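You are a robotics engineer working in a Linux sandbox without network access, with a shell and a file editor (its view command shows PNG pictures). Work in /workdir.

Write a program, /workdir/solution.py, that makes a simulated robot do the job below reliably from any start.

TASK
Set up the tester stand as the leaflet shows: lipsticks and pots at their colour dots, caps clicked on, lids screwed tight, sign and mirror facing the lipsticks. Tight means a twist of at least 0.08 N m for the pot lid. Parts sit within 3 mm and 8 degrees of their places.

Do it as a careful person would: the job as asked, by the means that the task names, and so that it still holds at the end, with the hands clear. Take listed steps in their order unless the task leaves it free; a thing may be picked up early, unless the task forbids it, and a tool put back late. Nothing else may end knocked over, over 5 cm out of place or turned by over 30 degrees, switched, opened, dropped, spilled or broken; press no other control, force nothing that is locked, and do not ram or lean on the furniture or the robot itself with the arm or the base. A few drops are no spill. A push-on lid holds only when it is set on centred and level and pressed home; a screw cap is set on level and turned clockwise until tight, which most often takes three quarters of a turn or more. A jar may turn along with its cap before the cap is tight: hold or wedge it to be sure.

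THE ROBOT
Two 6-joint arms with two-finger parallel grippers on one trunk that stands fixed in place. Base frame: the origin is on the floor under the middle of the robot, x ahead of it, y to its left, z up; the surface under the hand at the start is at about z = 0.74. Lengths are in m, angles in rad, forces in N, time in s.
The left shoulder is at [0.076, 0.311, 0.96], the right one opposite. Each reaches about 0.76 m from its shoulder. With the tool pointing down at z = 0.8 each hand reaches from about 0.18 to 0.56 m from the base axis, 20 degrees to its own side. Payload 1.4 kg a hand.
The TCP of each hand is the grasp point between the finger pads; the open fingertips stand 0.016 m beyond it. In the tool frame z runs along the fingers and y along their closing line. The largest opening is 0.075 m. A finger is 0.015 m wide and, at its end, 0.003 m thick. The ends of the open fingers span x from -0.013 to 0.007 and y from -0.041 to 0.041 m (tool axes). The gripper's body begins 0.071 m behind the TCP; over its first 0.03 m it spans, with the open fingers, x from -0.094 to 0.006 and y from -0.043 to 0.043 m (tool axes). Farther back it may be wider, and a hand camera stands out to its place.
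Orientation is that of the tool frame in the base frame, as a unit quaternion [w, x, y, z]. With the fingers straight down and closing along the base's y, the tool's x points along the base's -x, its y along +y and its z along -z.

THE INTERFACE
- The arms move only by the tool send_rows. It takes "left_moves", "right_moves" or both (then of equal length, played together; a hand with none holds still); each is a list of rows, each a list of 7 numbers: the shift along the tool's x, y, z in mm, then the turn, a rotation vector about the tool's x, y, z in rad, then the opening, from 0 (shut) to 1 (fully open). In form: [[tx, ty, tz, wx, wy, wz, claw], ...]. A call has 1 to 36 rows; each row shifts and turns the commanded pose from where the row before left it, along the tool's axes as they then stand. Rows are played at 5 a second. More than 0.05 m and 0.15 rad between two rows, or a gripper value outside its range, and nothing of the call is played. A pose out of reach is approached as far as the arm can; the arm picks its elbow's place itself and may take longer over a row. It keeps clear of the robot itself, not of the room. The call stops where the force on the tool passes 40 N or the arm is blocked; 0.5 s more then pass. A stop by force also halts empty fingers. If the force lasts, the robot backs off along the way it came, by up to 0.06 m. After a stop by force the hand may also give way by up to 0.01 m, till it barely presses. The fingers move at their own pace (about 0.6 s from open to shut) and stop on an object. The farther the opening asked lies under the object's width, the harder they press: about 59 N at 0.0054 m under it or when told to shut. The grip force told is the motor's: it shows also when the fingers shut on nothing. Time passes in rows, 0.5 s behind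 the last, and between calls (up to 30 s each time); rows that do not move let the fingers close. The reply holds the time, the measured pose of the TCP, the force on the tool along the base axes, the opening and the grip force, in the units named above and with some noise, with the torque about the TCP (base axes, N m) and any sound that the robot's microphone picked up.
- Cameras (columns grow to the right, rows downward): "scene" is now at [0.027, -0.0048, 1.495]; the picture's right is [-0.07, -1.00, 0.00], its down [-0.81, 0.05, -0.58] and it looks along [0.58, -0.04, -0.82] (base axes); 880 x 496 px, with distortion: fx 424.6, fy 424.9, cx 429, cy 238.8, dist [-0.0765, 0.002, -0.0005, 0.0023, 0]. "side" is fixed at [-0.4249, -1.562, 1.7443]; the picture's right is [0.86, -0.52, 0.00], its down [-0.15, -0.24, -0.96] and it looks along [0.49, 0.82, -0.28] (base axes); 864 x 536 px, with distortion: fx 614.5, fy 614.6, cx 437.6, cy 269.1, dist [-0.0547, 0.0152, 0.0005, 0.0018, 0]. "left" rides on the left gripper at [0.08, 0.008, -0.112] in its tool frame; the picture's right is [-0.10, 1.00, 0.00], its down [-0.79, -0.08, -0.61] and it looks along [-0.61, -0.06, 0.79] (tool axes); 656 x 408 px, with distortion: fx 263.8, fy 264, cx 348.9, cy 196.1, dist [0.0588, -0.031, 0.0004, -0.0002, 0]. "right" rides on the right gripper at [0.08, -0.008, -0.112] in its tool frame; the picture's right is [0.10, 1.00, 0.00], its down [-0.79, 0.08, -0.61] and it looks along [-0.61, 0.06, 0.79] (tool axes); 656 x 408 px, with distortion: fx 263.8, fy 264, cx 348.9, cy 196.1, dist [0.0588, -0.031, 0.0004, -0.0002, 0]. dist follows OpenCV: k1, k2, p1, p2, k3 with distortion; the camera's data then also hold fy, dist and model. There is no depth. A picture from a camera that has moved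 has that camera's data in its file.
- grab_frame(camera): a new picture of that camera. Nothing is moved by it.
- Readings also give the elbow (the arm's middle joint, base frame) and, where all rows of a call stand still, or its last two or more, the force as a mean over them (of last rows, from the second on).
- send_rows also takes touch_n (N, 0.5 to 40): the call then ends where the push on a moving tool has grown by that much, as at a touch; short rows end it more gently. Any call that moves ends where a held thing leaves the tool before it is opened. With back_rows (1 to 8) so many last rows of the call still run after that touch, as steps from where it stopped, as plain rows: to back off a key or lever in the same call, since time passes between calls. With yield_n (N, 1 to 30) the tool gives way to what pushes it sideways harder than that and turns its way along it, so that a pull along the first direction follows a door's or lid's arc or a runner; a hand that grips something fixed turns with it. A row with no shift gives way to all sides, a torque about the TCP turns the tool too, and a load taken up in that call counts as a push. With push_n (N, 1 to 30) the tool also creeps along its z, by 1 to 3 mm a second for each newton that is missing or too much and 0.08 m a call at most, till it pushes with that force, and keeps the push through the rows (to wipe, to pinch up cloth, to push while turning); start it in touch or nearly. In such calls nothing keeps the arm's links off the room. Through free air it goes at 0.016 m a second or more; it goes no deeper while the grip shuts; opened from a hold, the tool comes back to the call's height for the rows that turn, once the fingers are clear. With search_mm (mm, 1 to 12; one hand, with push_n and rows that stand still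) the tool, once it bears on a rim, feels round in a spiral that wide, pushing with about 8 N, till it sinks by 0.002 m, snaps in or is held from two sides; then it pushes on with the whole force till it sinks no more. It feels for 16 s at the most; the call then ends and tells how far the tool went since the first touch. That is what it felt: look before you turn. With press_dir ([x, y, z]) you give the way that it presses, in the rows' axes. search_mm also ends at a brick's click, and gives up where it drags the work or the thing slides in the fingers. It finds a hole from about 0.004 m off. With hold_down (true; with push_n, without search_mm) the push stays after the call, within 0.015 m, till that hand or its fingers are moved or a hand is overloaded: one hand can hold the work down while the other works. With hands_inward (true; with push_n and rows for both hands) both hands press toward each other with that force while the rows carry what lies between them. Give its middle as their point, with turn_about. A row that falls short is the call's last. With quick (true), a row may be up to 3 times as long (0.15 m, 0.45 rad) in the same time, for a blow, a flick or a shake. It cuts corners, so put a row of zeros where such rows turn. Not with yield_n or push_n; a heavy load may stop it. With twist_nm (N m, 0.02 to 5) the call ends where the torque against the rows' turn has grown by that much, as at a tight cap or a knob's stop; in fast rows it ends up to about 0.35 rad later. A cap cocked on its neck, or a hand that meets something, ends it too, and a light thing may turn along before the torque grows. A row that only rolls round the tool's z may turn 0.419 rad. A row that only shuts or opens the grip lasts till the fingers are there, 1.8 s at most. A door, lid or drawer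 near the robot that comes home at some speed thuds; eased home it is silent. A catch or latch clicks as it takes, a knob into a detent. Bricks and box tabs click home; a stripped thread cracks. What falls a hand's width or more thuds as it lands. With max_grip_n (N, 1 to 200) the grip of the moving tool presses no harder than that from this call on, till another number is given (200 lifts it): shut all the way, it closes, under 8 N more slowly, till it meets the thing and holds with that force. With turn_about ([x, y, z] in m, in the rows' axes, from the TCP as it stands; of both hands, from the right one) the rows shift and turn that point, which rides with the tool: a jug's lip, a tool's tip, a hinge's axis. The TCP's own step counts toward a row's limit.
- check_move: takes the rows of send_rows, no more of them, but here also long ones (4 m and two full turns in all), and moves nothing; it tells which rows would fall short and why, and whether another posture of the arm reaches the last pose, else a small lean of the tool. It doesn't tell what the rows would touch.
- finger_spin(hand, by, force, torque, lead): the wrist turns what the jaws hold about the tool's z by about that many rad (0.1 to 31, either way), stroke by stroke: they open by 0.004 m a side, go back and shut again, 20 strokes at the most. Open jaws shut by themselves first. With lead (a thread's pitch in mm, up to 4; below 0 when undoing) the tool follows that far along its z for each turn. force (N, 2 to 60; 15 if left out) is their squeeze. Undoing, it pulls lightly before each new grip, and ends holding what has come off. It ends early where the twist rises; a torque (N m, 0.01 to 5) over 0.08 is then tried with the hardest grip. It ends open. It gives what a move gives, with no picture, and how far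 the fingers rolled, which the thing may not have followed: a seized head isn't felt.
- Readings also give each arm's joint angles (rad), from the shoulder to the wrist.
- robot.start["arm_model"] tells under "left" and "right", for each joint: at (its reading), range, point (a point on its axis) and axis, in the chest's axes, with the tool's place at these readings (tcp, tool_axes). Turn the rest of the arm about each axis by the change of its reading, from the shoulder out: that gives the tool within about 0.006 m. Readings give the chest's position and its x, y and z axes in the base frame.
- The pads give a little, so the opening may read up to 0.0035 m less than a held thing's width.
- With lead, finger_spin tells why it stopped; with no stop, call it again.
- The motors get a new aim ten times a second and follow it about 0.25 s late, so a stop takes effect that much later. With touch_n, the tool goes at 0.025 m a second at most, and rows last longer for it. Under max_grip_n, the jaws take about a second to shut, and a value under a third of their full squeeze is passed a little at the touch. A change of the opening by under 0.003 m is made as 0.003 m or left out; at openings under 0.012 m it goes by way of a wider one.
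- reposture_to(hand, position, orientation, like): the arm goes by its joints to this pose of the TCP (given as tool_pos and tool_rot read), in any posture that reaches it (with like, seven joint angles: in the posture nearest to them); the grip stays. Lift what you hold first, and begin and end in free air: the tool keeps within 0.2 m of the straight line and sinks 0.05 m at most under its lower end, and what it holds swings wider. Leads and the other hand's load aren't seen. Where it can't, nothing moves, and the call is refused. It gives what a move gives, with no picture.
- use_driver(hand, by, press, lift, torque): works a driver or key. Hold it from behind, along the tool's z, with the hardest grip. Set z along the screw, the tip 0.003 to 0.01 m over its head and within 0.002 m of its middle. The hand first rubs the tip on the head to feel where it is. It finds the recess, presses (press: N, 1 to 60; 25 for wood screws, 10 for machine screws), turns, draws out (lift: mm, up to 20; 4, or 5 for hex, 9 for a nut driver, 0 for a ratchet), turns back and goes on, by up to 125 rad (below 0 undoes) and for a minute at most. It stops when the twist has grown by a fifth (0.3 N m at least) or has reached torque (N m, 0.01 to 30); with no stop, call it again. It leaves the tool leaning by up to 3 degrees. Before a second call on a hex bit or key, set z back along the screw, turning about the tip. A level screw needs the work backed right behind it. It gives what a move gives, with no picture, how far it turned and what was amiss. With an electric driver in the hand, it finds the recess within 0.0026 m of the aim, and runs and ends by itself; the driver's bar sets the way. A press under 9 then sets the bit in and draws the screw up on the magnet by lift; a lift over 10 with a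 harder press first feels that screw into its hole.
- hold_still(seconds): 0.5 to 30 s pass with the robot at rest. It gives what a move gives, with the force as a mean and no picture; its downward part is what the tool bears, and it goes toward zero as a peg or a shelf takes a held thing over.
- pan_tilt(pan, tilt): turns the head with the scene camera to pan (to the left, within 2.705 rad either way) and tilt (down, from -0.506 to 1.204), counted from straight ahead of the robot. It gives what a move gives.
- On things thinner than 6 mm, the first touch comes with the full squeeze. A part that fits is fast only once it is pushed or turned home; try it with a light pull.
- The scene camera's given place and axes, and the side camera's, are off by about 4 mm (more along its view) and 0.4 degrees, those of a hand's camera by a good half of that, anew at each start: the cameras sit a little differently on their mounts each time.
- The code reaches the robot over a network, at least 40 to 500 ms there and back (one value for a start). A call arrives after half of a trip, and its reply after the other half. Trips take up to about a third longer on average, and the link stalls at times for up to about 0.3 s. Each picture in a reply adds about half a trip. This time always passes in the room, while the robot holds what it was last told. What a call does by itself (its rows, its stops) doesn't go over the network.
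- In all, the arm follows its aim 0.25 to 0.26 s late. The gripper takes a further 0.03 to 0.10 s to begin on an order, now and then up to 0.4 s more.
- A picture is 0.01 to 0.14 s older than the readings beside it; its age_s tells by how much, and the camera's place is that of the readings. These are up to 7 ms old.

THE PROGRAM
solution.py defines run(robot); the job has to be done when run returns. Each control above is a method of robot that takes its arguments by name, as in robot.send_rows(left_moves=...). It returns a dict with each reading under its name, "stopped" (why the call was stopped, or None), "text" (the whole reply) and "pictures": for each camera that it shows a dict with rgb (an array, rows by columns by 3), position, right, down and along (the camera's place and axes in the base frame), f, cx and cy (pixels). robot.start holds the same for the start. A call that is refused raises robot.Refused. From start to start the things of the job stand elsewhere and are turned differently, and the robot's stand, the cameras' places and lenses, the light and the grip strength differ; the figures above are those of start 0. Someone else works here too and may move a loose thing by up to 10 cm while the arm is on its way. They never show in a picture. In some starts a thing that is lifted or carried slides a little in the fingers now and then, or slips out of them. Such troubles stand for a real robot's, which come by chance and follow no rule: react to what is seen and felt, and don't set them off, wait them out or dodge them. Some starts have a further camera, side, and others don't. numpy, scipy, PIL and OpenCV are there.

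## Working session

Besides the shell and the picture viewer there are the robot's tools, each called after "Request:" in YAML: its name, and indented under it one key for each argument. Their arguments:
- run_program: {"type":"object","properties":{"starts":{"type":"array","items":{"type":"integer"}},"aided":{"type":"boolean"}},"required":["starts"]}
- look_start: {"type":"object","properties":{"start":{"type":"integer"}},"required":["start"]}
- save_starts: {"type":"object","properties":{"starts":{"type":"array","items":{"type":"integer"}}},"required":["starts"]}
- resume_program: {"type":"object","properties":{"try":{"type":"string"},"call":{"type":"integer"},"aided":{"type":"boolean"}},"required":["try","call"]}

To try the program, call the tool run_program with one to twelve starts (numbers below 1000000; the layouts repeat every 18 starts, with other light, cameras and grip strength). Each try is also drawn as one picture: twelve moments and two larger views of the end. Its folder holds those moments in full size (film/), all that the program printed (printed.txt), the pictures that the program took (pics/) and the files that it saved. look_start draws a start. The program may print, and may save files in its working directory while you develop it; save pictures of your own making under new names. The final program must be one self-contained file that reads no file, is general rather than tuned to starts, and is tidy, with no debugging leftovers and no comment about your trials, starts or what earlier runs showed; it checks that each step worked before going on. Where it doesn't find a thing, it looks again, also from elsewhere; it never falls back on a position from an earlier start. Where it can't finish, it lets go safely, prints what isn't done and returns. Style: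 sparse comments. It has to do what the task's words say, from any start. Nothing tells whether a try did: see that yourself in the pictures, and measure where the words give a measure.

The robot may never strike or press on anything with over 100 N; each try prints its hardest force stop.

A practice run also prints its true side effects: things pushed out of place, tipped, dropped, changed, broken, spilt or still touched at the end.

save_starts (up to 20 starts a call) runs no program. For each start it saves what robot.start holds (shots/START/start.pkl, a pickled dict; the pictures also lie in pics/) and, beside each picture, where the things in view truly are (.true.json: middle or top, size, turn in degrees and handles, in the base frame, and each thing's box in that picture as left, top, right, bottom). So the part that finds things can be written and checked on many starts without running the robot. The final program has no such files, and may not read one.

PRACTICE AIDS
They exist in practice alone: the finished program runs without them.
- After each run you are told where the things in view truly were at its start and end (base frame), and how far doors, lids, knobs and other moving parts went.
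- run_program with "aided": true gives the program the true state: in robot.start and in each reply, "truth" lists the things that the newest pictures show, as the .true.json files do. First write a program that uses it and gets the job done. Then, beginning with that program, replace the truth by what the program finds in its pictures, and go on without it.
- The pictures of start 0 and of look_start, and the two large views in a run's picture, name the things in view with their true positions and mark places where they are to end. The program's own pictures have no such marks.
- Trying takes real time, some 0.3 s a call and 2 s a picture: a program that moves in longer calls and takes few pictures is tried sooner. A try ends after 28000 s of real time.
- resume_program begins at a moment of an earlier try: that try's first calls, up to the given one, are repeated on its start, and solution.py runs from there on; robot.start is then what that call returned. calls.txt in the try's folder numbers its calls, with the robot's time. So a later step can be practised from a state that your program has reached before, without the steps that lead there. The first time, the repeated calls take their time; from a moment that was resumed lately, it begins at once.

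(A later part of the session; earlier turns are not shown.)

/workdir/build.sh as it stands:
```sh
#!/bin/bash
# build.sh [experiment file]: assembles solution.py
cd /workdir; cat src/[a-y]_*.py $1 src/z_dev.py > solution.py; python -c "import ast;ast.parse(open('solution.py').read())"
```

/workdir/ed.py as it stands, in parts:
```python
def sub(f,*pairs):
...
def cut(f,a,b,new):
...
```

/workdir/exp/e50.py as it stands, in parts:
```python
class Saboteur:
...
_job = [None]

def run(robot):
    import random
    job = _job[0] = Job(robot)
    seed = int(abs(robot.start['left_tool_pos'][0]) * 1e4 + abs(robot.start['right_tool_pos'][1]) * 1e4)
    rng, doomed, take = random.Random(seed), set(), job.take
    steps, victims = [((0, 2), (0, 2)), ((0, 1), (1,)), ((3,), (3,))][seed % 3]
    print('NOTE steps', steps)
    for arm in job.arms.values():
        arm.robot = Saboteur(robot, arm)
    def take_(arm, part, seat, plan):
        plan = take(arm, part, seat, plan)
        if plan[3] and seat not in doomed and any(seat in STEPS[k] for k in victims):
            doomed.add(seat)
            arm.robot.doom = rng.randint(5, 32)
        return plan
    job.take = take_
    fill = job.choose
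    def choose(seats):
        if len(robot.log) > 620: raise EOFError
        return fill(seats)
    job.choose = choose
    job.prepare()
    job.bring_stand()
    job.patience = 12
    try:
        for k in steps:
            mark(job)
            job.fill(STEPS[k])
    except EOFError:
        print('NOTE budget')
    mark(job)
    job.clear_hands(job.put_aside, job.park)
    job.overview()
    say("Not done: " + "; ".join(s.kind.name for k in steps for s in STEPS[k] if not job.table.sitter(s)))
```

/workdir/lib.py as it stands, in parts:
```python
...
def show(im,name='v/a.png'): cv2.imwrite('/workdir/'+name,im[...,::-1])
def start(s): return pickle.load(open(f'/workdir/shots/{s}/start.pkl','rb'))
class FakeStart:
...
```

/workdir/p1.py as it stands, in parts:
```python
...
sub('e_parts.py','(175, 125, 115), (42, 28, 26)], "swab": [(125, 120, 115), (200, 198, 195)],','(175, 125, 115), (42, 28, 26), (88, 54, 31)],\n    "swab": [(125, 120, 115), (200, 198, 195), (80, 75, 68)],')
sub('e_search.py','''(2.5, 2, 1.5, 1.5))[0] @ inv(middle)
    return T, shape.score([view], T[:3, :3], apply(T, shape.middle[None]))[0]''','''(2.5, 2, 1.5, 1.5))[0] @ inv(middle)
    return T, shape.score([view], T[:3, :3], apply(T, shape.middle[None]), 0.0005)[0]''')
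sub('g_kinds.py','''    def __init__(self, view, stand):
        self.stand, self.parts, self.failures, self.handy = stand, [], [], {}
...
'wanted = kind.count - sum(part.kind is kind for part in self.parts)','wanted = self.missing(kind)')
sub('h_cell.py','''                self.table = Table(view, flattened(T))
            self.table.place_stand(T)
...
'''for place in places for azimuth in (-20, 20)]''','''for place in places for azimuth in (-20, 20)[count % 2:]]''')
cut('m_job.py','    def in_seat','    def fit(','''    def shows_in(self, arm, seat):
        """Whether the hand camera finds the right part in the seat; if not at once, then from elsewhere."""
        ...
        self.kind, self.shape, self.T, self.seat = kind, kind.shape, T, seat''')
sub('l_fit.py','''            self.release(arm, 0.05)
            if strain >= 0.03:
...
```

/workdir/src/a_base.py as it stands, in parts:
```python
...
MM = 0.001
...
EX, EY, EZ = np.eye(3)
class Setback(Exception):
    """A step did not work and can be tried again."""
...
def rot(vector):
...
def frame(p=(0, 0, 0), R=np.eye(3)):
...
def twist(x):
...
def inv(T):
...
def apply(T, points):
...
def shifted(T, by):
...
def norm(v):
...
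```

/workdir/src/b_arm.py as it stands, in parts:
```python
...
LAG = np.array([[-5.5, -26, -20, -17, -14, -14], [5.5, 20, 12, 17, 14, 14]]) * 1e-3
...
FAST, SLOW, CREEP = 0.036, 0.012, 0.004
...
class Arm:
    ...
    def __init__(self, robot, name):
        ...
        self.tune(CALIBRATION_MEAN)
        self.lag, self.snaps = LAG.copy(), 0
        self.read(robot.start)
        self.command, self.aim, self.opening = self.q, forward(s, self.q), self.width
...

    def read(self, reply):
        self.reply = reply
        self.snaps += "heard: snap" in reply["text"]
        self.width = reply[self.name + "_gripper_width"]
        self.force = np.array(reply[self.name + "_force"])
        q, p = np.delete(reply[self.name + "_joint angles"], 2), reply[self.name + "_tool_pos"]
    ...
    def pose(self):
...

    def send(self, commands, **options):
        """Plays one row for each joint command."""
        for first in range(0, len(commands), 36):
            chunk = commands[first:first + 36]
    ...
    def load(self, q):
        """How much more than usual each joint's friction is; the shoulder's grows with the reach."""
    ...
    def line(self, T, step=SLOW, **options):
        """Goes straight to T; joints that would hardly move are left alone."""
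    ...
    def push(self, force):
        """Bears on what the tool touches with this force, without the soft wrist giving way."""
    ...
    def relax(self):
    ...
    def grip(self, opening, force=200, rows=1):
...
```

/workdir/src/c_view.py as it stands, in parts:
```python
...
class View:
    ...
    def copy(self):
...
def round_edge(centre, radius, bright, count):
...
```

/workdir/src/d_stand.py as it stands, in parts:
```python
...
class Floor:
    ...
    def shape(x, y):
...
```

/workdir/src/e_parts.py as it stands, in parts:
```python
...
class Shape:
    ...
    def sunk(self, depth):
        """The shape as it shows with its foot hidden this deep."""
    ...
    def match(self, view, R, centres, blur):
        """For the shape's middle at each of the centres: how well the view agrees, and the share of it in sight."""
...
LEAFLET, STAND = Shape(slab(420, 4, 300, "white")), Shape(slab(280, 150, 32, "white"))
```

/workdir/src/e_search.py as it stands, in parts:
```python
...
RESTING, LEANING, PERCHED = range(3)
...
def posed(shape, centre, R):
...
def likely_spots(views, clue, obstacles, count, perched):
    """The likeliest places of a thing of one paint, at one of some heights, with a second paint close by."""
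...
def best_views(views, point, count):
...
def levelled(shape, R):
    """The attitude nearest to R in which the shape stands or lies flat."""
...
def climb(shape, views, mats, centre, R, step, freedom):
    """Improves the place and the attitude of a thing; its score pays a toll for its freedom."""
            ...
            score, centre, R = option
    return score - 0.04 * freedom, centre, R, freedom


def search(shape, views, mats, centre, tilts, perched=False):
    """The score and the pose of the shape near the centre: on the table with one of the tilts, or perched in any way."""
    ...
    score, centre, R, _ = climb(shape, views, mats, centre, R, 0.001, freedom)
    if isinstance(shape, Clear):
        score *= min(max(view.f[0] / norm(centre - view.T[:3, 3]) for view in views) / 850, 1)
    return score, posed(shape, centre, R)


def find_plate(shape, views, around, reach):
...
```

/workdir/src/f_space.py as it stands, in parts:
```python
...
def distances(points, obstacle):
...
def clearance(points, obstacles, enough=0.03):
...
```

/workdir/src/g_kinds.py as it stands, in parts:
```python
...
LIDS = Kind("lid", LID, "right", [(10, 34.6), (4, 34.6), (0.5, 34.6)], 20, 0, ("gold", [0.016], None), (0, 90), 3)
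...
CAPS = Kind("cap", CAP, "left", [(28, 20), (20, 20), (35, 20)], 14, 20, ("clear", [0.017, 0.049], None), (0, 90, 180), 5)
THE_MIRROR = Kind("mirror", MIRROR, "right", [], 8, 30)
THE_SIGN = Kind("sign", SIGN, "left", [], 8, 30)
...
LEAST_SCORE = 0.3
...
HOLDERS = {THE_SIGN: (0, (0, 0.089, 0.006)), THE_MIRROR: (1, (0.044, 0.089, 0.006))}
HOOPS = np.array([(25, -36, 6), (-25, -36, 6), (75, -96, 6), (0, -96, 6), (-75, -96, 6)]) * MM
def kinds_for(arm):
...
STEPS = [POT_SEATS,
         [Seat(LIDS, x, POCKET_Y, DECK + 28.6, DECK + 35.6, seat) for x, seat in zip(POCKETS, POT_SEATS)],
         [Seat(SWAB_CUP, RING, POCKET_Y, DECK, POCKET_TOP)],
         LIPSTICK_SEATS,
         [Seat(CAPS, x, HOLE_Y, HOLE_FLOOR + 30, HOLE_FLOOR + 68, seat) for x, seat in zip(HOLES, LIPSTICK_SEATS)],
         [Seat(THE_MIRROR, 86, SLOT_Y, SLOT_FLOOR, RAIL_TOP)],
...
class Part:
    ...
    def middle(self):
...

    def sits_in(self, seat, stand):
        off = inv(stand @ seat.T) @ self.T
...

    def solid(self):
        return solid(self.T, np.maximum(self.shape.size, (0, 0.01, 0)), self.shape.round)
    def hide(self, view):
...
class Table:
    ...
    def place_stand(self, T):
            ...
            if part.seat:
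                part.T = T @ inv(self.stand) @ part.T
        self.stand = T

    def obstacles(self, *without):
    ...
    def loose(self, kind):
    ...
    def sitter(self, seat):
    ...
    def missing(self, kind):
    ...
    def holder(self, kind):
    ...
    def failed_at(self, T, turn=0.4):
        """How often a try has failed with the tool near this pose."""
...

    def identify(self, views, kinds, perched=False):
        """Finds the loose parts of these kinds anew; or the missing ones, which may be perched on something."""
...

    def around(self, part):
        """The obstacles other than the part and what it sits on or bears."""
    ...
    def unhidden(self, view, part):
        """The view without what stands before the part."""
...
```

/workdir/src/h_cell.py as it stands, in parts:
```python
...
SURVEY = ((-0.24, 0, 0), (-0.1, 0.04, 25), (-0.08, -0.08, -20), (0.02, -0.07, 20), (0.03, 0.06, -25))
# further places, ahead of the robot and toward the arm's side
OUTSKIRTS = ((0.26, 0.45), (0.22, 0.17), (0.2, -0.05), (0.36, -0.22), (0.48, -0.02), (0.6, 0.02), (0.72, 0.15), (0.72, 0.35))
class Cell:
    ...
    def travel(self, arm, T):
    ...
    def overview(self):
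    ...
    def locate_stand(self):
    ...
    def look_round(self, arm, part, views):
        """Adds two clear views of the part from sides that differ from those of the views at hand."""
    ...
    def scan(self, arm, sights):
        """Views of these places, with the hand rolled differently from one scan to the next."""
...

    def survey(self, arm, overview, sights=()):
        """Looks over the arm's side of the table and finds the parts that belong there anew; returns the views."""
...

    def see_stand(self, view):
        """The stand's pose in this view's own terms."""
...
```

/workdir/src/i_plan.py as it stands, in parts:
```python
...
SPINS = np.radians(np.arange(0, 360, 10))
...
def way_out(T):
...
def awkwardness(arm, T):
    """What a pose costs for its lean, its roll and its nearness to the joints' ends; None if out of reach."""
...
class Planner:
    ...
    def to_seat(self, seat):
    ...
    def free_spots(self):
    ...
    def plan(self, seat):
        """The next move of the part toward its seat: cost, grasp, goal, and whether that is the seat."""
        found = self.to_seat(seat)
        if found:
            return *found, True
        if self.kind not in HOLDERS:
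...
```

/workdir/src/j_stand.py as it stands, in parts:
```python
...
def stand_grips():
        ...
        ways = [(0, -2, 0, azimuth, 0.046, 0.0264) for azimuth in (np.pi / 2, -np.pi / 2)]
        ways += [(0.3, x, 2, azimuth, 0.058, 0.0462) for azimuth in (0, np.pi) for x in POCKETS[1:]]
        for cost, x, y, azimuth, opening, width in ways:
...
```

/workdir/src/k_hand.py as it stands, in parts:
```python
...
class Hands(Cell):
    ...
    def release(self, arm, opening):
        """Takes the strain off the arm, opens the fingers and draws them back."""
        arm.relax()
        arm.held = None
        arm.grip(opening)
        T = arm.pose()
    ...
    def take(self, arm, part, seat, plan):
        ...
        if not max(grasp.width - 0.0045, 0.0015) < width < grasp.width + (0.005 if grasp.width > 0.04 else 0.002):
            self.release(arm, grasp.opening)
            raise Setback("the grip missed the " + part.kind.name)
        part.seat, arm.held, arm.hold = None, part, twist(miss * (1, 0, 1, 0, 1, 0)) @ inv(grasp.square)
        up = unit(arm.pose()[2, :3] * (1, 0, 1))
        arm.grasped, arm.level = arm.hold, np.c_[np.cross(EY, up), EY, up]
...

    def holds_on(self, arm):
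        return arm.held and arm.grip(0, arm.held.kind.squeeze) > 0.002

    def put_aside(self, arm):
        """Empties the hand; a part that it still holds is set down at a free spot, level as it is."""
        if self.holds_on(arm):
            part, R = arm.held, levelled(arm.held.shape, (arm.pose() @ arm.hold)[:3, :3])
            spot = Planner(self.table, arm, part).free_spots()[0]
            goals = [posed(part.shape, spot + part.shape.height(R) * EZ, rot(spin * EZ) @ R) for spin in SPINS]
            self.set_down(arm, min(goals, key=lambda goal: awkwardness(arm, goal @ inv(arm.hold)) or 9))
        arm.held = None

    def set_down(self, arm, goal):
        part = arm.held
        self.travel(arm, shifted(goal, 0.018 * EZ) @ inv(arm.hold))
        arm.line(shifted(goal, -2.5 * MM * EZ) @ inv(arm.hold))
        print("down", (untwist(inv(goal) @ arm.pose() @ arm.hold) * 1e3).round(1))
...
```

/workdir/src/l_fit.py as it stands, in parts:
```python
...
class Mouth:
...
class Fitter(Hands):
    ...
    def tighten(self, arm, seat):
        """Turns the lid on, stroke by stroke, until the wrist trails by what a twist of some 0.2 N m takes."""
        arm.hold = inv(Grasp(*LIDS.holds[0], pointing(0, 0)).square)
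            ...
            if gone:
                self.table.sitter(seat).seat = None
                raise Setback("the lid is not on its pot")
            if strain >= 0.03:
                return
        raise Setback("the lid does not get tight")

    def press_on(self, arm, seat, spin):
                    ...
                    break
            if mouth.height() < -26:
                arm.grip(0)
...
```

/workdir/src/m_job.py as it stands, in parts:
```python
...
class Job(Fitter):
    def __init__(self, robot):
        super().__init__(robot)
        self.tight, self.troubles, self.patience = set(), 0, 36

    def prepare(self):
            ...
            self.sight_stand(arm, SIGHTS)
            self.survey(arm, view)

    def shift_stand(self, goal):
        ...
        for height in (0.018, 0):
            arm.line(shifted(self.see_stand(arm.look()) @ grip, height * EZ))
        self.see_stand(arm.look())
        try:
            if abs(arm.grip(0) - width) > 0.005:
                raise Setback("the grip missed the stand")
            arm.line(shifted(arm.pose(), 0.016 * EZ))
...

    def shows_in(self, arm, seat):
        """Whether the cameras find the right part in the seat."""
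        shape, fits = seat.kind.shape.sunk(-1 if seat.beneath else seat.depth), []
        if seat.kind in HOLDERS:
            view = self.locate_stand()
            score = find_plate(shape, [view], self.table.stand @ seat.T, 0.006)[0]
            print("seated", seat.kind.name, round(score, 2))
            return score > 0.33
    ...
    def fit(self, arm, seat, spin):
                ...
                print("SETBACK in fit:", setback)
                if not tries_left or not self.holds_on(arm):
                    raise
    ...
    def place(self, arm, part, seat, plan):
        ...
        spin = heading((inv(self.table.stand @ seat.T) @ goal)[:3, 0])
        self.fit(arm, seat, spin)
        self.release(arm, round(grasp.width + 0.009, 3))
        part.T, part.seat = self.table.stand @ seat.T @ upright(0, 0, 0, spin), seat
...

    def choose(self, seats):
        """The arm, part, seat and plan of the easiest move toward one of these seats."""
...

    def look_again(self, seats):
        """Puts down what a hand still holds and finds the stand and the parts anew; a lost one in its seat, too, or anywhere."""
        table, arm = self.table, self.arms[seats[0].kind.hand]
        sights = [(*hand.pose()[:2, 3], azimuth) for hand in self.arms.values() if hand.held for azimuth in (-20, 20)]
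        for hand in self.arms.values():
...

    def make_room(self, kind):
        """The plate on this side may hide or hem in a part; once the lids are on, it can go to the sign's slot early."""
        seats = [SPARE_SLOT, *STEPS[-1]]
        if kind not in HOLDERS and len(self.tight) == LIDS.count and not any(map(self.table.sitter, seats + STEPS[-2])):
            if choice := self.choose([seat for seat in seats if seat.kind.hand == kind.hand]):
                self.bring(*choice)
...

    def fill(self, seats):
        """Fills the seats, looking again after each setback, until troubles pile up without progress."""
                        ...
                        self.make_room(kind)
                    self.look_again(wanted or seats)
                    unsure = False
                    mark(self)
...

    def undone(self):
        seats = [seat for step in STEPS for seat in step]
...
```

View /workdir/v/a.png

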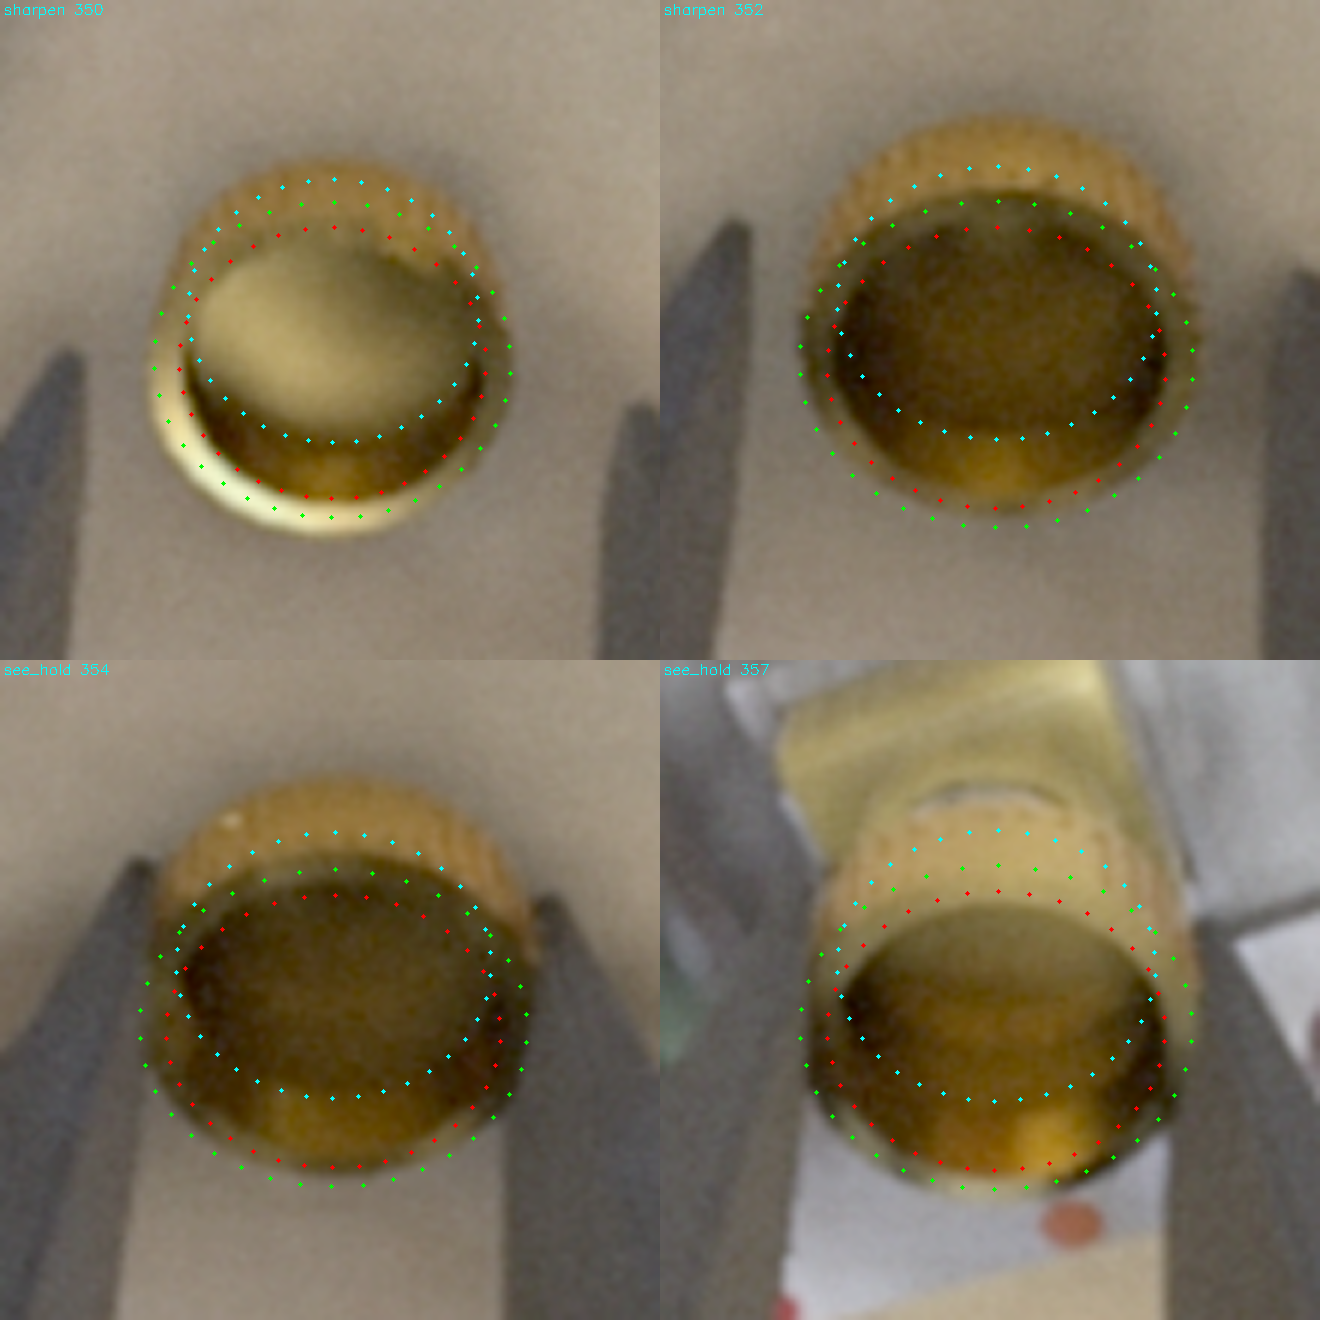

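```bash
cd /workdir; mkdir -p old/v42 && cp src/*.py old/v42/; python - <<'E'
import glob,re,collections
c=collections.Counter()
for f in glob.glob('runs/03[5-9]*/dbg.txt')+glob.glob('runs/04[01]*/dbg.txt'):
    tot=0;n=0
    for l in open(f):
        if l.startswith('====='): tot=n=0
        m=re.match(r'\s+stroke (\S+) (\S+) (\S+)',l)
        if m:
            tot+=float(m[1]);n+=1
            if int(m[3])>=30: c[n,round(tot)]+=1;tot=n=0
print(sorted(c.items()))
E
cat ed.py; python t34.py 0 1 2 3 5 8 11 12 13 14 15 16 4 6 7 9 10 17 2>&1 | cut -c1-120
```

```text
[((2, 6), 33), ((2, 7), 11), ((3, 8), 11), ((3, 9), 2), ((3, 10), 3)]
def sub(f,*pairs):
    s=open('/workdir/src/'+f).read()
    for a,b in zip(pairs[::2],pairs[1::2]):
        assert s.count(a)==1,(f,a,s.count(a))
        s=s.replace(a,b)
    open('/workdir/src/'+f,'w').write(s)
def cut(f,a,b,new):
    s=open('/workdir/src/'+f).read()
    i=s.index(a);j=s.index(b,i) if b else len(s)
    open('/workdir/src/'+f,'w').write(s[:i]+new+s[j:])
0 140 blue pot 3 seat 0.26 | climb 0.35 [ 1. -5.  4.]  5 | search 0.51 [ 0.  2. -1.] 155 3.0s
0 184 yellow pot 3 seat 0.24 | climb 0.42 [-4. -1.  4.] 23 | search 0.43 [-4. -1.  6.] 28 3.1s
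0 251 green pot 3 seat 0.30 | climb 0.52 [2. 0. 6.] 25 | search 0.52 [ 0. -1.  2.] 150 3.1s
0 258 yellow pot 3 seat 0.29 | climb 0.50 [-4.  0.  4.] 17 | search 0.54 [-4.  0.  5.] 27 3.1s
0 321 swab cup 3 seat 0.23 | climb 0.27 [ 0. -5. -2.] 11 | search 0.46 [-19. -18. -18.] 161 1.1s
0 432 swab cup 3 seat 0.39 | climb 0.43 [1. 0. 4.]  4 | search 0.43 [ 0. -1.  4.]  5 1.0s
1 142 blue pot 3 seat 0.51 | climb 0.52 [0. 1. 0.]  2 | search 0.51 [1. 0. 0.]  5 3.1s
Traceback (most recent call last):
  File "/workdir/t34.py", line 23, in <module>
    for c,name,vs in fitviews('042_start'+run,'shows_in'):
                     ~~~~~~~~^^^^^^^^^^^^^^^^^^^^^^^^^^^^
  File "/workdir/t34.py", line 3, in fitviews
    d=glob.glob(f'/workdir/runs/{run}')[0];log=pickle.load(open(d+'/log.pkl','rb'));f=open(d+'/fits.pkl','rb');out=[]
      ~~~~~~~~~~~~~~~~~~~~~~~~~~~~~~~~~^^^
IndexError: list index out of range
```

```bash
cd /workdir; ls -d runs/042*; python t34.py $(ls -d runs/042* | sed 's/.*start//') 2>&1 | cut -c1-120
```

```text
runs/042_start0
runs/042_start1
runs/042_start12
runs/042_start16
runs/042_start3
runs/042_start4
runs/042_start5
runs/042_start7
runs/042_start9
0 140 blue pot 3 seat 0.26 | climb 0.35 [ 1. -5.  4.]  5 | search 0.51 [ 0.  2. -1.] 155 3.0s
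0 184 yellow pot 3 seat 0.24 | climb 0.42 [-4. -1.  4.] 23 | search 0.43 [-4. -1.  6.] 28 3.0s
0 251 green pot 3 seat 0.30 | climb 0.52 [2. 0. 6.] 25 | search 0.52 [ 0. -1.  2.] 150 3.0s
0 258 yellow pot 3 seat 0.29 | climb 0.50 [-4.  0.  4.] 17 | search 0.54 [-4.  0.  5.] 27 3.0s
0 321 swab cup 3 seat 0.23 | climb 0.27 [ 0. -5. -2.] 11 | search 0.46 [-19. -18. -18.] 161 0.9s
0 432 swab cup 3 seat 0.39 | climb 0.43 [1. 0. 4.]  4 | search 0.43 [ 0. -1.  4.]  5 0.9s
1 142 blue pot 3 seat 0.51 | climb 0.52 [0. 1. 0.]  2 | search 0.51 [1. 0. 0.]  5 3.0s
12 211 yellow pot 3 seat 0.45 | climb 0.47 [2. 0. 0.]  4 | search 0.47 [-3.  1.  1.] 13 2.9s
12 269 green pot 3 seat 0.45 | climb 0.50 [0. 2. 2.]  6 | search 0.49 [0. 1. 2.]  0 3.1s
12 311 blue pot 3 seat 0.50 | climb 0.50 [ 0. -4.  3.] 11 | search 0.51 [0. 0. 1.]  5 2.9s
12 416 swab cup 3 seat 0.41 | climb 0.42 [-1.  0. -1.]  5 | search 0.42 [ 0.  0. -2.]  2 1.0s
16 108 blue pot 3 seat 0.50 | climb 0.53 [-1.  0.  0.]  5 | search 0.53 [0. 0. 0.]  5 2.7s
16 133 yellow pot 3 seat 0.40 | climb 0.43 [0. 1. 1.]  0 | search 0.44 [0. 0. 1.]  5 2.9s
16 219 green pot 3 seat 0.53 | climb 0.57 [-1.  0.  2.]  5 | search 0.57 [-1.  0.  2.]  4 2.8s
3 115 blue pot 3 seat 0.53 | climb 0.55 [-1.  0. -1.]  5 | search 0.56 [-1.  0.  0.]  5 2.5s
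3 184 yellow pot 3 seat 0.46 | climb 0.48 [-1.  0.  1.]  8 | search 0.48 [-1.  0.  2.]  5 2.7s
3 209 green pot 3 seat 0.58 | climb 0.62 [0. 1. 1.]  2 | search 0.62 [-1.  1.  1.]  2 2.9s
4 169 pink lipst 3 seat 0.12 | climb 0.16 [-3. -4. -7.] 16 | search 0.23 [  0.  -1. -20.] 59 1.3s
4 235 pink lipst 3 seat 0.14 | climb 0.16 [ 1.  1. -5.]  2 | search 0.20 [ 13.   7. -19.] 87 1.2s
4 241 brown lips 3 seat 0.09 | climb 0.10 [-4. -1. -8.] 11 | search 0.15 [-3. 10. -3.] 122 1.3s
4 377 pink lipst 3 seat 0.15 | climb 0.18 [ -1.   0. -10.]  2 | search 0.20 [-9. -3. -3.] 150 1.0s
4 383 brown lips 3 seat 0.09 | climb 0.10 [-4. -1. -7.] 17 | search 0.15 [  0.  -1. -20.] 59 1.2s
4 562 pink lipst 3 seat 0.15 | climb 0.16 [1. 1. 0.]  6 | search 0.21 [ 13.  -2. -22.] 81 1.0s
4 745 orange lip 3 seat 0.48 | climb 0.50 [0. 1. 0.]  4 | search 0.50 [0. 1. 0.]  4 1.2s
4 751 pink lipst 3 seat 0.10 | climb 0.12 [0. 0. 6.]  0 | search 0.21 [ 14.   4. -17.] 87 1.1s
5 124 blue pot 3 seat 0.53 | climb 0.57 [0. 0. 1.]  5 | search 0.57 [ 0. -1.  2.]  2 2.9s
5 156 yellow pot 3 seat 0.43 | climb 0.43 [0. 1. 2.]  8 | search 0.44 [0. 0. 0.]  0 2.8s
5 181 green pot 3 seat 0.50 | climb 0.54 [0. 0. 2.]  2 | search 0.54 [0. 0. 2.]  2 2.8s
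5 235 lid 2 seat 0.08 | climb 0.15 [4. 5. 4.]  0 | search 0.47 [35. -5. -6.] 47 0.6s
5 242 lid 3 seat 0.17 | climb 0.24 [-2.  5. -8.]  5 | search 0.32 [ -9.   1. -19.] 87 0.9s
5 247 lid 3 seat 0.08 | climb 0.12 [ 2. -6. -5.]  5 | search 0.17 [-11.  19.  23.] 119 0.8s
5 389 lid 3 seat 0.47 | climb 0.54 [-1.  0.  6.] 10 | search 0.53 [-1. -1.  5.]  6 0.8s
5 487 lid 2 seat 0.10 | climb 0.13 [-1.  8. -3.] 12 | search 0.21 [ 1. 19. 32.] 95 0.6s
7 189 purple lip 3 seat 0.16 | climb 0.17 [ 1. -2. -4.]  2 | search 0.41 [  6.   5. -15.] 143 1.3s
Traceback (most recent call last):
  File "/workdir/t34.py", line 23, in <module>
    for c,name,vs in fitviews('042_start'+run,'shows_in'):
                     ~~~~~~~~^^^^^^^^^^^^^^^^^^^^^^^^^^^^
  File "/workdir/t34.py", line 3, in fitviews
    d=glob.glob(f'/workdir/runs/{run}')[0];log=pickle.load(open(d+'/log.pkl','rb'));f=open(d+'/fits.pkl','rb');out=[]
                                                                                      ~~~~^^^^^^^^^^^^^^^^^^^^
FileNotFoundError: [Errno 2] No such file or directory: '/workdir/runs/042_start9/fits.pkl'
```

```bash
cd /workdir; for f in $(grep -l "left the tool" runs/0[0-4][0-9]*/dbg.txt); do awk -v f=$f '/^=====/{k=$0;n++} /^STOPPED.*left the tool/{print f, "grasp",n, k, "->", $2, $5,$6}' $f; done | sed 's/runs.//;s/.dbg.txt//'
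```

```text
028_start6 grasp 2 ===== lid call 106 455.4 -> 200 row 1
040_start11 grasp 7 ===== swab cup right call 383 755.8 -> 401 row 28
040_start11 grasp 13 ===== red lipstick left call 694 1354.3 -> 741 row 26
040_start11 grasp 19 ===== red lipstick left call 889 1734.2 -> 904 row 4
040_start8 grasp 7 ===== lid right call 365 673.1 -> 377 row 19
040_start8 grasp 22 ===== pink lipstick left call 985 1796.7 -> 997 row 7
041_start32 grasp   -> 62 row 12
041_start32 grasp 9 ===== swab cup right call 461 862.5 -> 474 row 1
041_start35 grasp 1 ===== blue pot right call 82 179.5 -> 94 row 7
041_start35 grasp 6 ===== lid right call 370 726.4 -> 399 row 17
041_start35 grasp 27 ===== orange lipstick left call 2063 4806.8 -> 2081 row 5
042_start0 grasp 2 ===== yellow pot right call 140 306.4 -> 151 hand): the
042_start1 grasp 3 ===== yellow pot right call 142 306.4 -> 152 row 5
042_start12 grasp   -> 62 row 19
042_start12 grasp 2 ===== yellow pot right call 133 333.4 -> 144 row 6
042_start16 grasp 3 ===== green pot right call 133 288.4 -> 144 row 6
042_start16 grasp 4 ===== green pot right call 164 353.3 -> 175 row 26
```

```bash
cd /workdir; python - <<'E'
from ed import *
sub('b_arm.py',
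'''        self.lag, self.snaps = LAG.copy(), 0
''','''        self.lag, self.snaps, self.span, self.slipped = LAG.copy(), 0, 0, False
''',
'''        self.snaps += "heard: snap" in reply["text"]
''','''        self.snaps += "heard: snap" in reply["text"]
        self.slipped |= "left the tool" in reply["text"]
''',
'''    def send(self, commands, **options):
        """Plays one row for each joint command."""
''','''    def check_hold(self):
        if self.span and (self.slipped or abs(self.width - self.span) > 2.5 * MM):
            self.span = 0
            raise Setback("the %s has slipped from the fingers" % self.held.kind.name)

    def send(self, commands, **options):
        self.check_hold()
        stopped = self.play(commands, **options)
        self.check_hold()
        return stopped

    def play(self, commands, **options):
        """Plays one row for each joint command; returns what stopped it."""
''')
sub('k_hand.py',
'''        arm.relax()
        arm.held = None
''','''        arm.held, arm.span = None, 0
        arm.relax()
''',
'''            self.release(arm, grasp.opening)
''','''            self.release(arm, min(grasp.opening, round(width + 0.014, 3)))
''',
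'''        part.seat, arm.held, arm.hold = None, part, twist(miss * (1, 0, 1, 0, 1, 0)) @ inv(grasp.square)
''','''        part.seat, arm.held, arm.span, arm.slipped = None, part, width, False
        arm.hold = twist(miss * (1, 0, 1, 0, 1, 0)) @ inv(grasp.square)
''')
cut('k_hand.py','    def holds_on','    def set_down','''    def put_aside(self, arm):
        """Empties the hand; a part that it still holds is set down at a free spot, level as it is."""
        part, arm.span = arm.held, 0
        if part and arm.grip(0, part.kind.squeeze) > 0.002:
            R = levelled(part.shape, (arm.pose() @ arm.hold)[:3, :3])
            spot = Planner(self.table, arm, part).free_spots()[0]
            goals = [posed(part.shape, spot + part.shape.height(R) * EZ, rot(spin * EZ) @ R) for spin in SPINS]
            self.set_down(arm, min(goals, key=lambda goal: awkwardness(arm, goal @ inv(arm.hold)) or 9))
        elif part:
            self.table.parts.remove(part)
        arm.held = None

''')
sub('j_stand.py','''[(0.3, x, 2, azimuth, 0.058, 0.0462)''','''[(0.3, x, 0, azimuth, 0.062, 0.0462)''')
sub('m_job.py',
'''        self.see_stand(arm.look())
        try:
            if abs(arm.grip(0) - width) > 0.005:
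                raise Setback("the grip missed the stand")
''','''        miss = (arm.pose() - self.see_stand(arm.look()) @ grip)[:3, 3]
        print("stand miss", miss)
        if miss[2] > 0.007 or abs(arm.grip(0) - width) > 0.005:
            self.release(arm, min(opening, round(arm.width + 0.012, 3)))
            raise Setback("the grip missed the stand")
        try:
''',
'''            self.survey(arm, view)
''','''            self.table.identify([view] + self.survey(arm), kinds_for(arm))
''',
'''                if not tries_left or not self.holds_on(arm):''','''                if not tries_left or not arm.span:''')
cut('m_job.py','    def shows_in','    def fit','''    def shows_in(self, arm, seat):
        if seat.kind in HOLDERS:
            return self.table.seated(seat, [self.locate_stand()])
        views = self.look_round(arm, Part(seat.kind, self.table.stand @ seat.T), [arm.look()])
        return self.table.seated(seat, self.aligned(views))

''')
cut('m_job.py','    def choose','    def make_room','''    def easiest(self, parts, targets):
        """The arm, part, seat and plan of the easiest move of one of these parts toward its target."""
        best = None
        for arm in sorted(self.arms.values(), key=lambda arm: arm.name != parts[0].kind.hand):
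            for part in sorted(parts, key=lambda part: (list(targets).index(part.kind), norm(part.middle() - arm.base))):
                plan = Planner(self.table, arm, part).plan(targets[part.kind])
                if plan and (not best or plan[0] < best[3][0]):
                    best = arm, part, targets[part.kind], plan
                if best and best[3][0] < 1.2:
                    break
            if best:
                break
        return best

    def choose(self, seats):
        """The next move toward one of these seats; what has fallen on the stand comes first."""
        targets, usual = {seat.kind: seat for seat in seats[::-1]}, self.table.margin
        parts = [part for kind in targets for part in self.table.loose(kind)]
        fallen = [part for part in parts if not part.seat and self.table.on_stand(part)]
        for group, margin in ((fallen, usual), (fallen, min(usual, -2 * MM)), (parts, usual)):
            self.table.margin = margin
            if choice := group and self.easiest(group, targets):
                return choice
        return None

    def lost(self, seats):
        """Whether a part for one of these seats is missing."""
        return any(self.table.missing(seat.kind) and not (seat.kind is CAPS and self.table.loose(CAPS)) for seat in seats)

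    def look_again(self, seats, thorough):
        """Empties the hands and finds the stand and the parts anew; if thorough, also in their seats and far off."""
        table, arm = self.table, self.arms[seats[0].kind.hand]
        sights = [(*hand.pose()[:2, 3], azimuth) for hand in self.arms.values() if hand.held for azimuth in (-20, 20)]
        for hand in self.arms.values():
            self.put_aside(hand)
        views = [self.locate_stand()]
        if thorough:
            views += self.aligned(self.scan(arm, [(*apply(table.stand, x * EX)[:2], azimuth) for x, azimuth in ALONG_STAND]))
            sights += [(x, -y * arm.side, 0) for x, y in OUTSKIRTS]
            for seat in self.open_seats(seats):
                if seat.kind is not CAPS and table.seated(seat, views):
                    table.parts.append(Part(seat.kind, table.stand @ seat.T, seat))
        table.identify(views + self.survey(arm, sights), kinds_for(arm), [seat.kind for seat in seats if thorough])
        for part, seat in itertools.product(table.parts, self.open_seats(seats)):
            if not part.seat and part.sits_in(seat, table.stand):
                part.T, part.seat = table.stand @ seat.T, seat

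''')
cut('m_job.py','    def fill','    def undone','''    def screw_down(self, arm, seat):
        """A lid that turns without end lies upside down, and is taken off again."""
        if self.tighten(arm, seat):
            self.tight.add(seat)
        else:
            print("NOTE flipped lid")
            lid, self.patience = self.table.sitter(seat), self.patience - 1
            lid.T, lid.seat = shifted(lid.flipped(), seat.depth * EZ), None

    def fill(self, seats):
        """Fills the seats, looking again after each setback, until troubles pile up without progress."""
        kind, self.troubles = seats[0].kind, 0
        arm, unsure, tried = self.arms[kind.hand], kind is CAPS or self.lost(seats), None
        for _ in range(8 * len(seats) + 12):
            wanted, self.attempt = self.open_seats(seats), None
            if not wanted and not self.loose_lids(seats) or self.troubles > 9 or self.patience <= 0:
                break
            self.table.margin = (2 if self.troubles < 4 else -2 if self.troubles < 6 else -5) * MM
            try:
                if unsure:
                    if self.troubles > (3 if kind.hand == THE_MIRROR.hand else 7):
                        self.make_room(kind)
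                    self.look_again(wanted or seats, self.troubles > 0)
                    if kind is CAPS and self.bared in wanted:
                        self.feel_for_cap(arm, self.bared)
                    unsure = False
                    mark(self)
                elif lids := self.loose_lids(seats):
                    self.screw_down(arm, lids[0])
                elif choice := self.choose(wanted):
                    self.bring(*choice)
                    self.troubles = 0 if choice[1].seat else self.troubles + 1
                else:
                    self.troubles += 1
                    raise Setback("no %s is in sight and in reach" % wanted[0].kind.name)
            except Setback as setback:
                print("SETBACK", setback, "call", len(self.robot.log) - 1)
                self.table.failures += [] if self.attempt is None else [self.attempt]
                self.troubles, self.patience, unsure = self.troubles + 1, self.patience - 1, True
        self.clear_hands(self.put_aside)

''')
sub('m_job.py',
'''        arm, unsure, tried = self.arms[kind.hand], kind is CAPS or self.lost(seats), None
''','''        arm, unsure = self.arms[kind.hand], kind is CAPS or self.lost(seats)
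''',
'''                    if kind is CAPS and self.bared in wanted:
                        self.feel_for_cap(arm, self.bared)
''','''                    if self.capping in wanted:
                        self.feel_for_cap(arm, self.capping)
''',
'''        self.tight, self.troubles, self.patience = set(), 0, 36
''','''        self.tight, self.troubles, self.patience, self.capping = set(), 0, 36, None
''',
'''        self.fit(arm, seat, spin)
''','''        self.capping = seat if part.kind is CAPS else None
        self.fit(arm, seat, spin)
''')
sub('l_fit.py',
'''        """Turns the lid on, stroke by stroke, until the wrist trails by what a twist of some 0.2 N m takes."""''',
'''        """Turns the lid on, stroke by stroke; it is tight when the wrist trails by what a twist of some 0.2 N m takes."""''',
'''                self.table.sitter(seat).seat = None
                raise Setback("the lid is not on its pot")
            if strain >= 0.03:
                return
        raise Setback("the lid does not get tight")
''','''                self.table.parts.remove(self.table.sitter(seat))
                raise Setback("the lid is not on its pot")
            if strain >= 0.03:
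                return True
        return False

    def snap(self, arm, snaps):
        """Pushes ever harder on the cap in the fingers; tells whether a further snap has been heard."""
        arm.grip(0)
        for force in (10, 16, 20, 24, 28):
            if arm.snaps == snaps:
                arm.push(-force * EZ)
                print("    pushed", force, arm.force)
        return arm.snaps > snaps
''')
cut('l_fit.py','            if mouth.height() < -26:',None,'''            if mouth.height() < -26 and self.snap(arm, snaps):
                mouth.report("snapped")
                return
            print("RETRY")
            arm.line(mouth.at(10), CREEP)
        raise Setback("the cap does not snap on")

    def feel_for_cap(self, arm, seat):
        """A cap that has dropped over its lipstick hardly shows, so the fingers feel for it, and push it home."""
        cap = Part(CAPS, self.table.stand @ seat.T)
        plan = Planner(self.table, arm, cap).to_seat(seat)
        if plan:
            arm.opening, T = plan[1].opening, seat.T @ plan[1].G
            self.travel(arm, shifted(self.table.stand @ T, way_out(self.table.stand @ T) * 0.045))
            for back in (0.02, 0):
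                goal = self.see_stand(arm.look()) @ T
                arm.line(shifted(goal, way_out(goal) * back))
            print("feel", arm.grip(0.015, CAPS.squeeze, 3))
            if arm.width > 0.0175:
                print("NOTE felt cap", self.snap(arm, arm.snaps))
                self.table.parts.append(Part(CAPS, self.table.stand @ seat.T, seat))
            self.release(arm, 0.029)


''')
sub('i_plan.py',
'''        found = self.to_seat(seat)
        if found:
''','''        blocked = self.table.blocked(seat, self.part)
        if blocked and not self.table.on_stand(self.part):
            return None
        found = None if blocked else self.to_seat(seat)
        if found:
''')
sub('h_cell.py',
'''# further places,''','''ALONG_STAND = ((-0.1, -20), (-0.04, 20), (0.04, -20), (0.1, 20))
# further places,''')
cut('h_cell.py','    def survey','    def see_stand','''    def survey(self, arm, sights=()):
        """Views of the arm's side of the table, and of further places."""
        x, y = self.table.mats[arm.side > 0][:2, 3]
        return self.scan(arm, [(x + ahead, y - outward * arm.side, azimuth) for ahead, outward, azimuth in SURVEY] + list(sights))

    def aligned(self, views):
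        """The views, moved so that they agree on the stand."""
        seen = {}
        for view in views:
            with contextlib.suppress(Setback):
                seen[view] = self.see_stand(view)
        for view, stand in seen.items():
            view.T = self.table.stand @ inv(stand) @ view.T
        return views

''')
cut('g_kinds.py','    def sits_in','    def solid','''    def core(self):
        return apply(self.T, np.outer((0.1, 0.3, 0.5, 0.7, 0.9), self.shape.size * EZ))

    def flipped(self):
        return self.T @ frame(self.shape.size * EZ, rot(np.pi * EX))

    def sits_in(self, seat, stand):
        off = inv(stand @ seat.T) @ self.T
        miss = (apply(off, self.shape.middle) - self.shape.middle) * (1, 1, 0.45 if seat.beneath else 1)
        return seat.kind is self.kind is not CAPS and norm(miss) < 0.004 and off[2, 2] > 0.985

''')
cut('g_kinds.py','    def identify','    def around','''    def on_stand(self, part):
        return (np.abs(apply(inv(self.stand), part.middle())[:2]) < STAND.size[:2] / 2).all()

    def blocked(self, seat, part):
        """Whether a loose part other than this one lies where the seat's part belongs."""
        room = Part(seat.kind, self.stand @ seat.T).solid()
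        return any(distances(other.core(), room).min() < other.shape.size[1] / 2 + 0.003
                   for other in self.parts if not other.seat and other is not part)

    def candidates(self, views, kind, perched):
        """Scores and poses of what may be parts of this kind; those where a try has failed count for less."""
        if kind is CAPS:
            views = [self.without_glare(view, perched) for view in views]
        obstacles = self.fixed if perched else self.obstacles()
        found = [search(kind.shape, views, self.mats, spot, kind.tilts, perched)
                 for spot in likely_spots(views, kind.clue, obstacles, 3 * self.missing(kind) + 1, perched)]
        if perched: print("perched", kind.name, [(round(score, 2), T is not None and apply(T, kind.shape.middle).round(3)) for score, T in found])
        return [(score * 0.8 ** self.failed_at(T, np.pi), T) for score, T in found if score > LEAST_SCORE
                and (perched or clearance(Part(kind, T).core()[1:], obstacles) > 0.002)]

    def identify(self, views, kinds, astray=()):
        """Finds the loose parts of these kinds anew, the clear cases first; those astray may be perched on something."""
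        def note(part):
            self.parts.append(part)
            for view in views if part.kind is not THE_SIGN else ():
                part.hide(view)

        keep_views(views)
        views, before, self.parts = [view.copy() for view in views], self.parts, []
        for part in before:
            if part.seat or part.kind not in kinds:
                note(part)
        for strict, kind in itertools.product((True, False), kinds):
            if self.missing(kind) <= 0 or strict and kind is CAPS:
                continue
            if kind in HOLDERS:
                places = [self.holder(kind)] + [part.T for part in before if part.kind is kind]
                found = [pair for T in places if (pair := find_plate(kind.shape, views, T, 0.012))[0] > LEAST_SCORE]
            else:
                found = [pair for pair in self.candidates(views, kind, False) if pair[0] > 0.45 * strict]
                if not strict and kind in astray and (kind is not CAPS or all(score < LEAST_SCORE for score, _ in found)):
                    found += self.candidates(views, kind, True)
            for score, T in sorted(found, key=lambda pair: -pair[0]):
                part = Part(kind, T)
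                if self.missing(kind) and clearance(part.core()[1:], [other.solid() for other in self.parts]) > 0.002:
                    print("found", kind.name, round(score, 2), part.middle(), T[:3, 2].round(2))
                    note(part)

    def without_glare(self, view, keep_stand):
        """The view without what a clear cap could be mistaken for."""
        view = view.copy()
        for at in HOOPS:
            view.hide(apply(self.mats[0], round_edge(at / MM + 7 * EZ, 14, 1, 12)[:, :3]), 1)
        if not keep_stand:
            view.hide(apply(self.stand, STAND.hull), 1)
        view.hide(apply(self.leaflet, LEAFLET.hull), 1)
        for part in self.parts:
            part.hide(view)
        return view

    def seated(self, seat, views):
        """Whether the right part shows in the seat, and no better askew; a plate has to show in the first view."""
        part = Part(seat.kind, self.stand @ seat.T)
        if seat.kind in HOLDERS:
            score = find_plate(part.shape.sunk(seat.depth), views[:1], part.T, 0.006)[0]
            print("seated", seat.kind.name, round(score, 2))
            return score > 0.33
        centre, R = part.middle(), part.T[:3, :3]
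        views = best_views([self.unhidden(view, part) for view in views], centre, 3)
        if not views:
            return False
        score = part.shape.score(views, R, centre[None], 0.0005)[0]
        for step in (0.002, 0.001):
            askew, centre, R, _ = climb(part.shape, views, self.mats, centre, R, step, PERCHED)
        print("seated", seat.kind.name, round(score, 2), round(askew + 0.08, 2), ((centre - part.middle()) * 1e3).round(), R[:2, 2].round(2))
        return score > max(0.32, askew)

''')
sub('g_kinds.py',
'''        part.T = T
        return True
''','''        # which face of a lid is the open one does not show
        part.T = Part(LIDS, T).flipped() if part.kind is LIDS and T[:3, 2] @ part.T[:3, 2] < 0 else T
        return True
''')
sub('e_search.py',
'''    return score - 0.04 * freedom, centre, R, freedom
''','''    return score - 0.04 * freedom - 0.06 * (freedom == PERCHED and R[2, 2] < -0.5 and not shape.round), centre, R, freedom
''',
'''    if isinstance(shape, Clear):
        score *= min(max(view.f[0] / norm(centre - view.T[:3, 3]) for view in views) / 850, 1)
    return score, posed(shape, centre, R)
''','''    detail = min(max(view.f[0] / norm(centre - view.T[:3, 3]) for view in views) / 850, 1)
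    return score * detail ** (1 if isinstance(shape, Clear) else 0.5), posed(shape, centre, R)
''')
E
./build.sh; grep -n "holds_on\|hide_bright\|self.lost" src/*.py
```

```text
src/m_job.py:169:        arm, unsure = self.arms[kind.hand], kind is CAPS or self.lost(seats)
```

```bash
cd /workdir; python - <<'E'
from ed import *
sub('m_job.py',
'''    def look_again(self, seats, thorough):
        """Empties the hands and finds the stand and the parts anew; if thorough, also in their seats and far off."""
        table, arm = self.table, self.arms[seats[0].kind.hand]
''','''    def look_again(self, seats):
        """Empties the hands and finds the stand and the parts anew; after trouble, also in their seats and far off."""
        table, arm, thorough = self.table, self.arms[seats[0].kind.hand], self.troubles > 0
''',
'''        views = [self.locate_stand()]
        if thorough:
''','''        self.make_room(seats[0].kind)
        views = [self.locate_stand()]
        if thorough:
''',
'''                    if self.troubles > (3 if kind.hand == THE_MIRROR.hand else 7):
                        self.make_room(kind)
                    self.look_again(wanted or seats, self.troubles > 0)
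''','''                    self.look_again(wanted or seats)
''',
'''        if kind not in HOLDERS and len(self.tight) == LIDS.count and not any(map(self.table.sitter, seats + STEPS[-2])):
''','''        stuck = kind not in HOLDERS and self.troubles > (3 if kind.hand == THE_MIRROR.hand else 7)
        if stuck and len(self.tight) == LIDS.count and not any(map(self.table.sitter, seats + STEPS[-2])):
''')
import pickle,glob
m={}
for s in range(18):
    try: st=pickle.load(open(f'shots/{s}/start.pkl','rb'));m[tuple(st['left_tool_pos'])+tuple(st['right_tool_pos'])]=s
    except Exception as e: print(s,e)
src=open('exp/e50.py').read()
head=src[:src.index('def run(robot):')]
open('exp/e51.py','w').write(head+'_starts = %r\n'%m+'''

def run(robot):
    import random
    job = _job[0] = Job(robot)
    here = np.r_[robot.start['left_tool_pos'], robot.start['right_tool_pos']]
    number = _starts[min(_starts, key=lambda k: norm(here - k))]
    rng, doomed, take = random.Random(number + 100), set(), job.take
    kind = {0: 0, 2: 0, 12: 0, 5: 1, 3: 1, 4: 2, 7: 2, 6: 3, 9: 3, 10: 3, 15: 4, 16: 4, 13: 4}.get(number, number % 4)
    steps, victims = [((STEPS[0], STEPS[2]), STEPS[0] + STEPS[2]), (STEPS[:2], STEPS[1]), ((STEPS[3],), STEPS[3]),
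                      ((STEPS[3][1:4], STEPS[4][1:4]), STEPS[4]), ((STEPS[0][:2], STEPS[1][1:2]), [])][kind]
    print('NOTE start', number, 'kind', kind)
    for arm in job.arms.values():
        arm.robot = Saboteur(robot, arm)
    def take_(arm, part, seat, plan):
        plan = take(arm, part, seat, plan)
        if plan[3] and seat not in doomed and seat in victims:
            doomed.add(seat)
            arm.robot.doom = rng.randint(5, 32) if kind != 3 else rng.choice((15, 30, 40, 45, 50))
        return plan
    job.take = take_
    travel = job.travel
    def travel_(arm, T):
        if len(robot.log) > 680: job.travel = travel; raise EOFError
        return travel(arm, T)
    job.travel = travel_
    job.prepare()
    job.bring_stand()
    job.patience = 12
    try:
        for seats in steps:
            mark(job)
            if kind == 4 and seats[0].kind is LIDS:
                lids = sorted(job.table.loose(LIDS), key=lambda p: p.T[0, 3])
                lids[0].T = lids[0].flipped()
                job.bring(job.arms['right'], lids[0], seats[0], Planner(job.table, job.arms['right'], lids[0]).plan(seats[0]))
            job.fill(seats)
    except EOFError:
        print('NOTE budget')
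    mark(job)
    job.clear_hands(job.put_aside, job.park)
    job.overview()
    say("Not done: " + "; ".join(s.kind.name for seats in steps for s in seats if not job.table.sitter(s)))
''')
print(len(m))
E
cat > t42.py <<'E'
from t33 import *
job=stateat('042_start3',209);t=job.table;t.failures=[]
arms={'right':job.arms['right']}
for lid in t.loose(LIDS):
    lid.T=lid.flipped();chain(t,arms,lid,STEPS[1][0])
for seat in STEPS[1]:
    lid.T=t.stand@seat.T;lid.T=shifted(lid.flipped(),seat.depth*EZ);chain(t,arms,lid,seat)
E
python t42.py
```

```text
18
LOADED /workdir/runs/042_start3/c0209.state 0.030073986282897088
lid [ 0.511 -0.392  0.753] [ 0. -0. -1.] right 0.002 ['STUCK'] 8.6
lid [ 0.497 -0.226  0.753] [ 0. -0. -1.] right 0.002 ['4.8/90', '1.4/90', '3.1/0', '0.2/0'] 1.6
lid [ 0.553 -0.305  0.753] [ 0. -0. -1.] right 0.002 ['5.7/90', '1.4/90', '3.1/0', '0.2/0'] 2.3
lid [0.355 0.054 0.802] [-0.  0. -1.] right 0.002 ['5.0/90', '1.4/90', '3.1/0', '0.2/0'] 3.7
lid [ 0.353 -0.01   0.802] [-0.  0. -1.] right 0.002 ['4.9/90', '1.4/90', '3.1/0', '0.1/0'] 3.1
lid [ 0.352 -0.074  0.802] [-0.  0. -1.] right 0.002 ['4.8/90', '1.4/90', '3.1/0', '0.1/0'] 3.2
```

```bash
cd /workdir; ./build.sh exp/e51.py
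```

```text
(no output)
```

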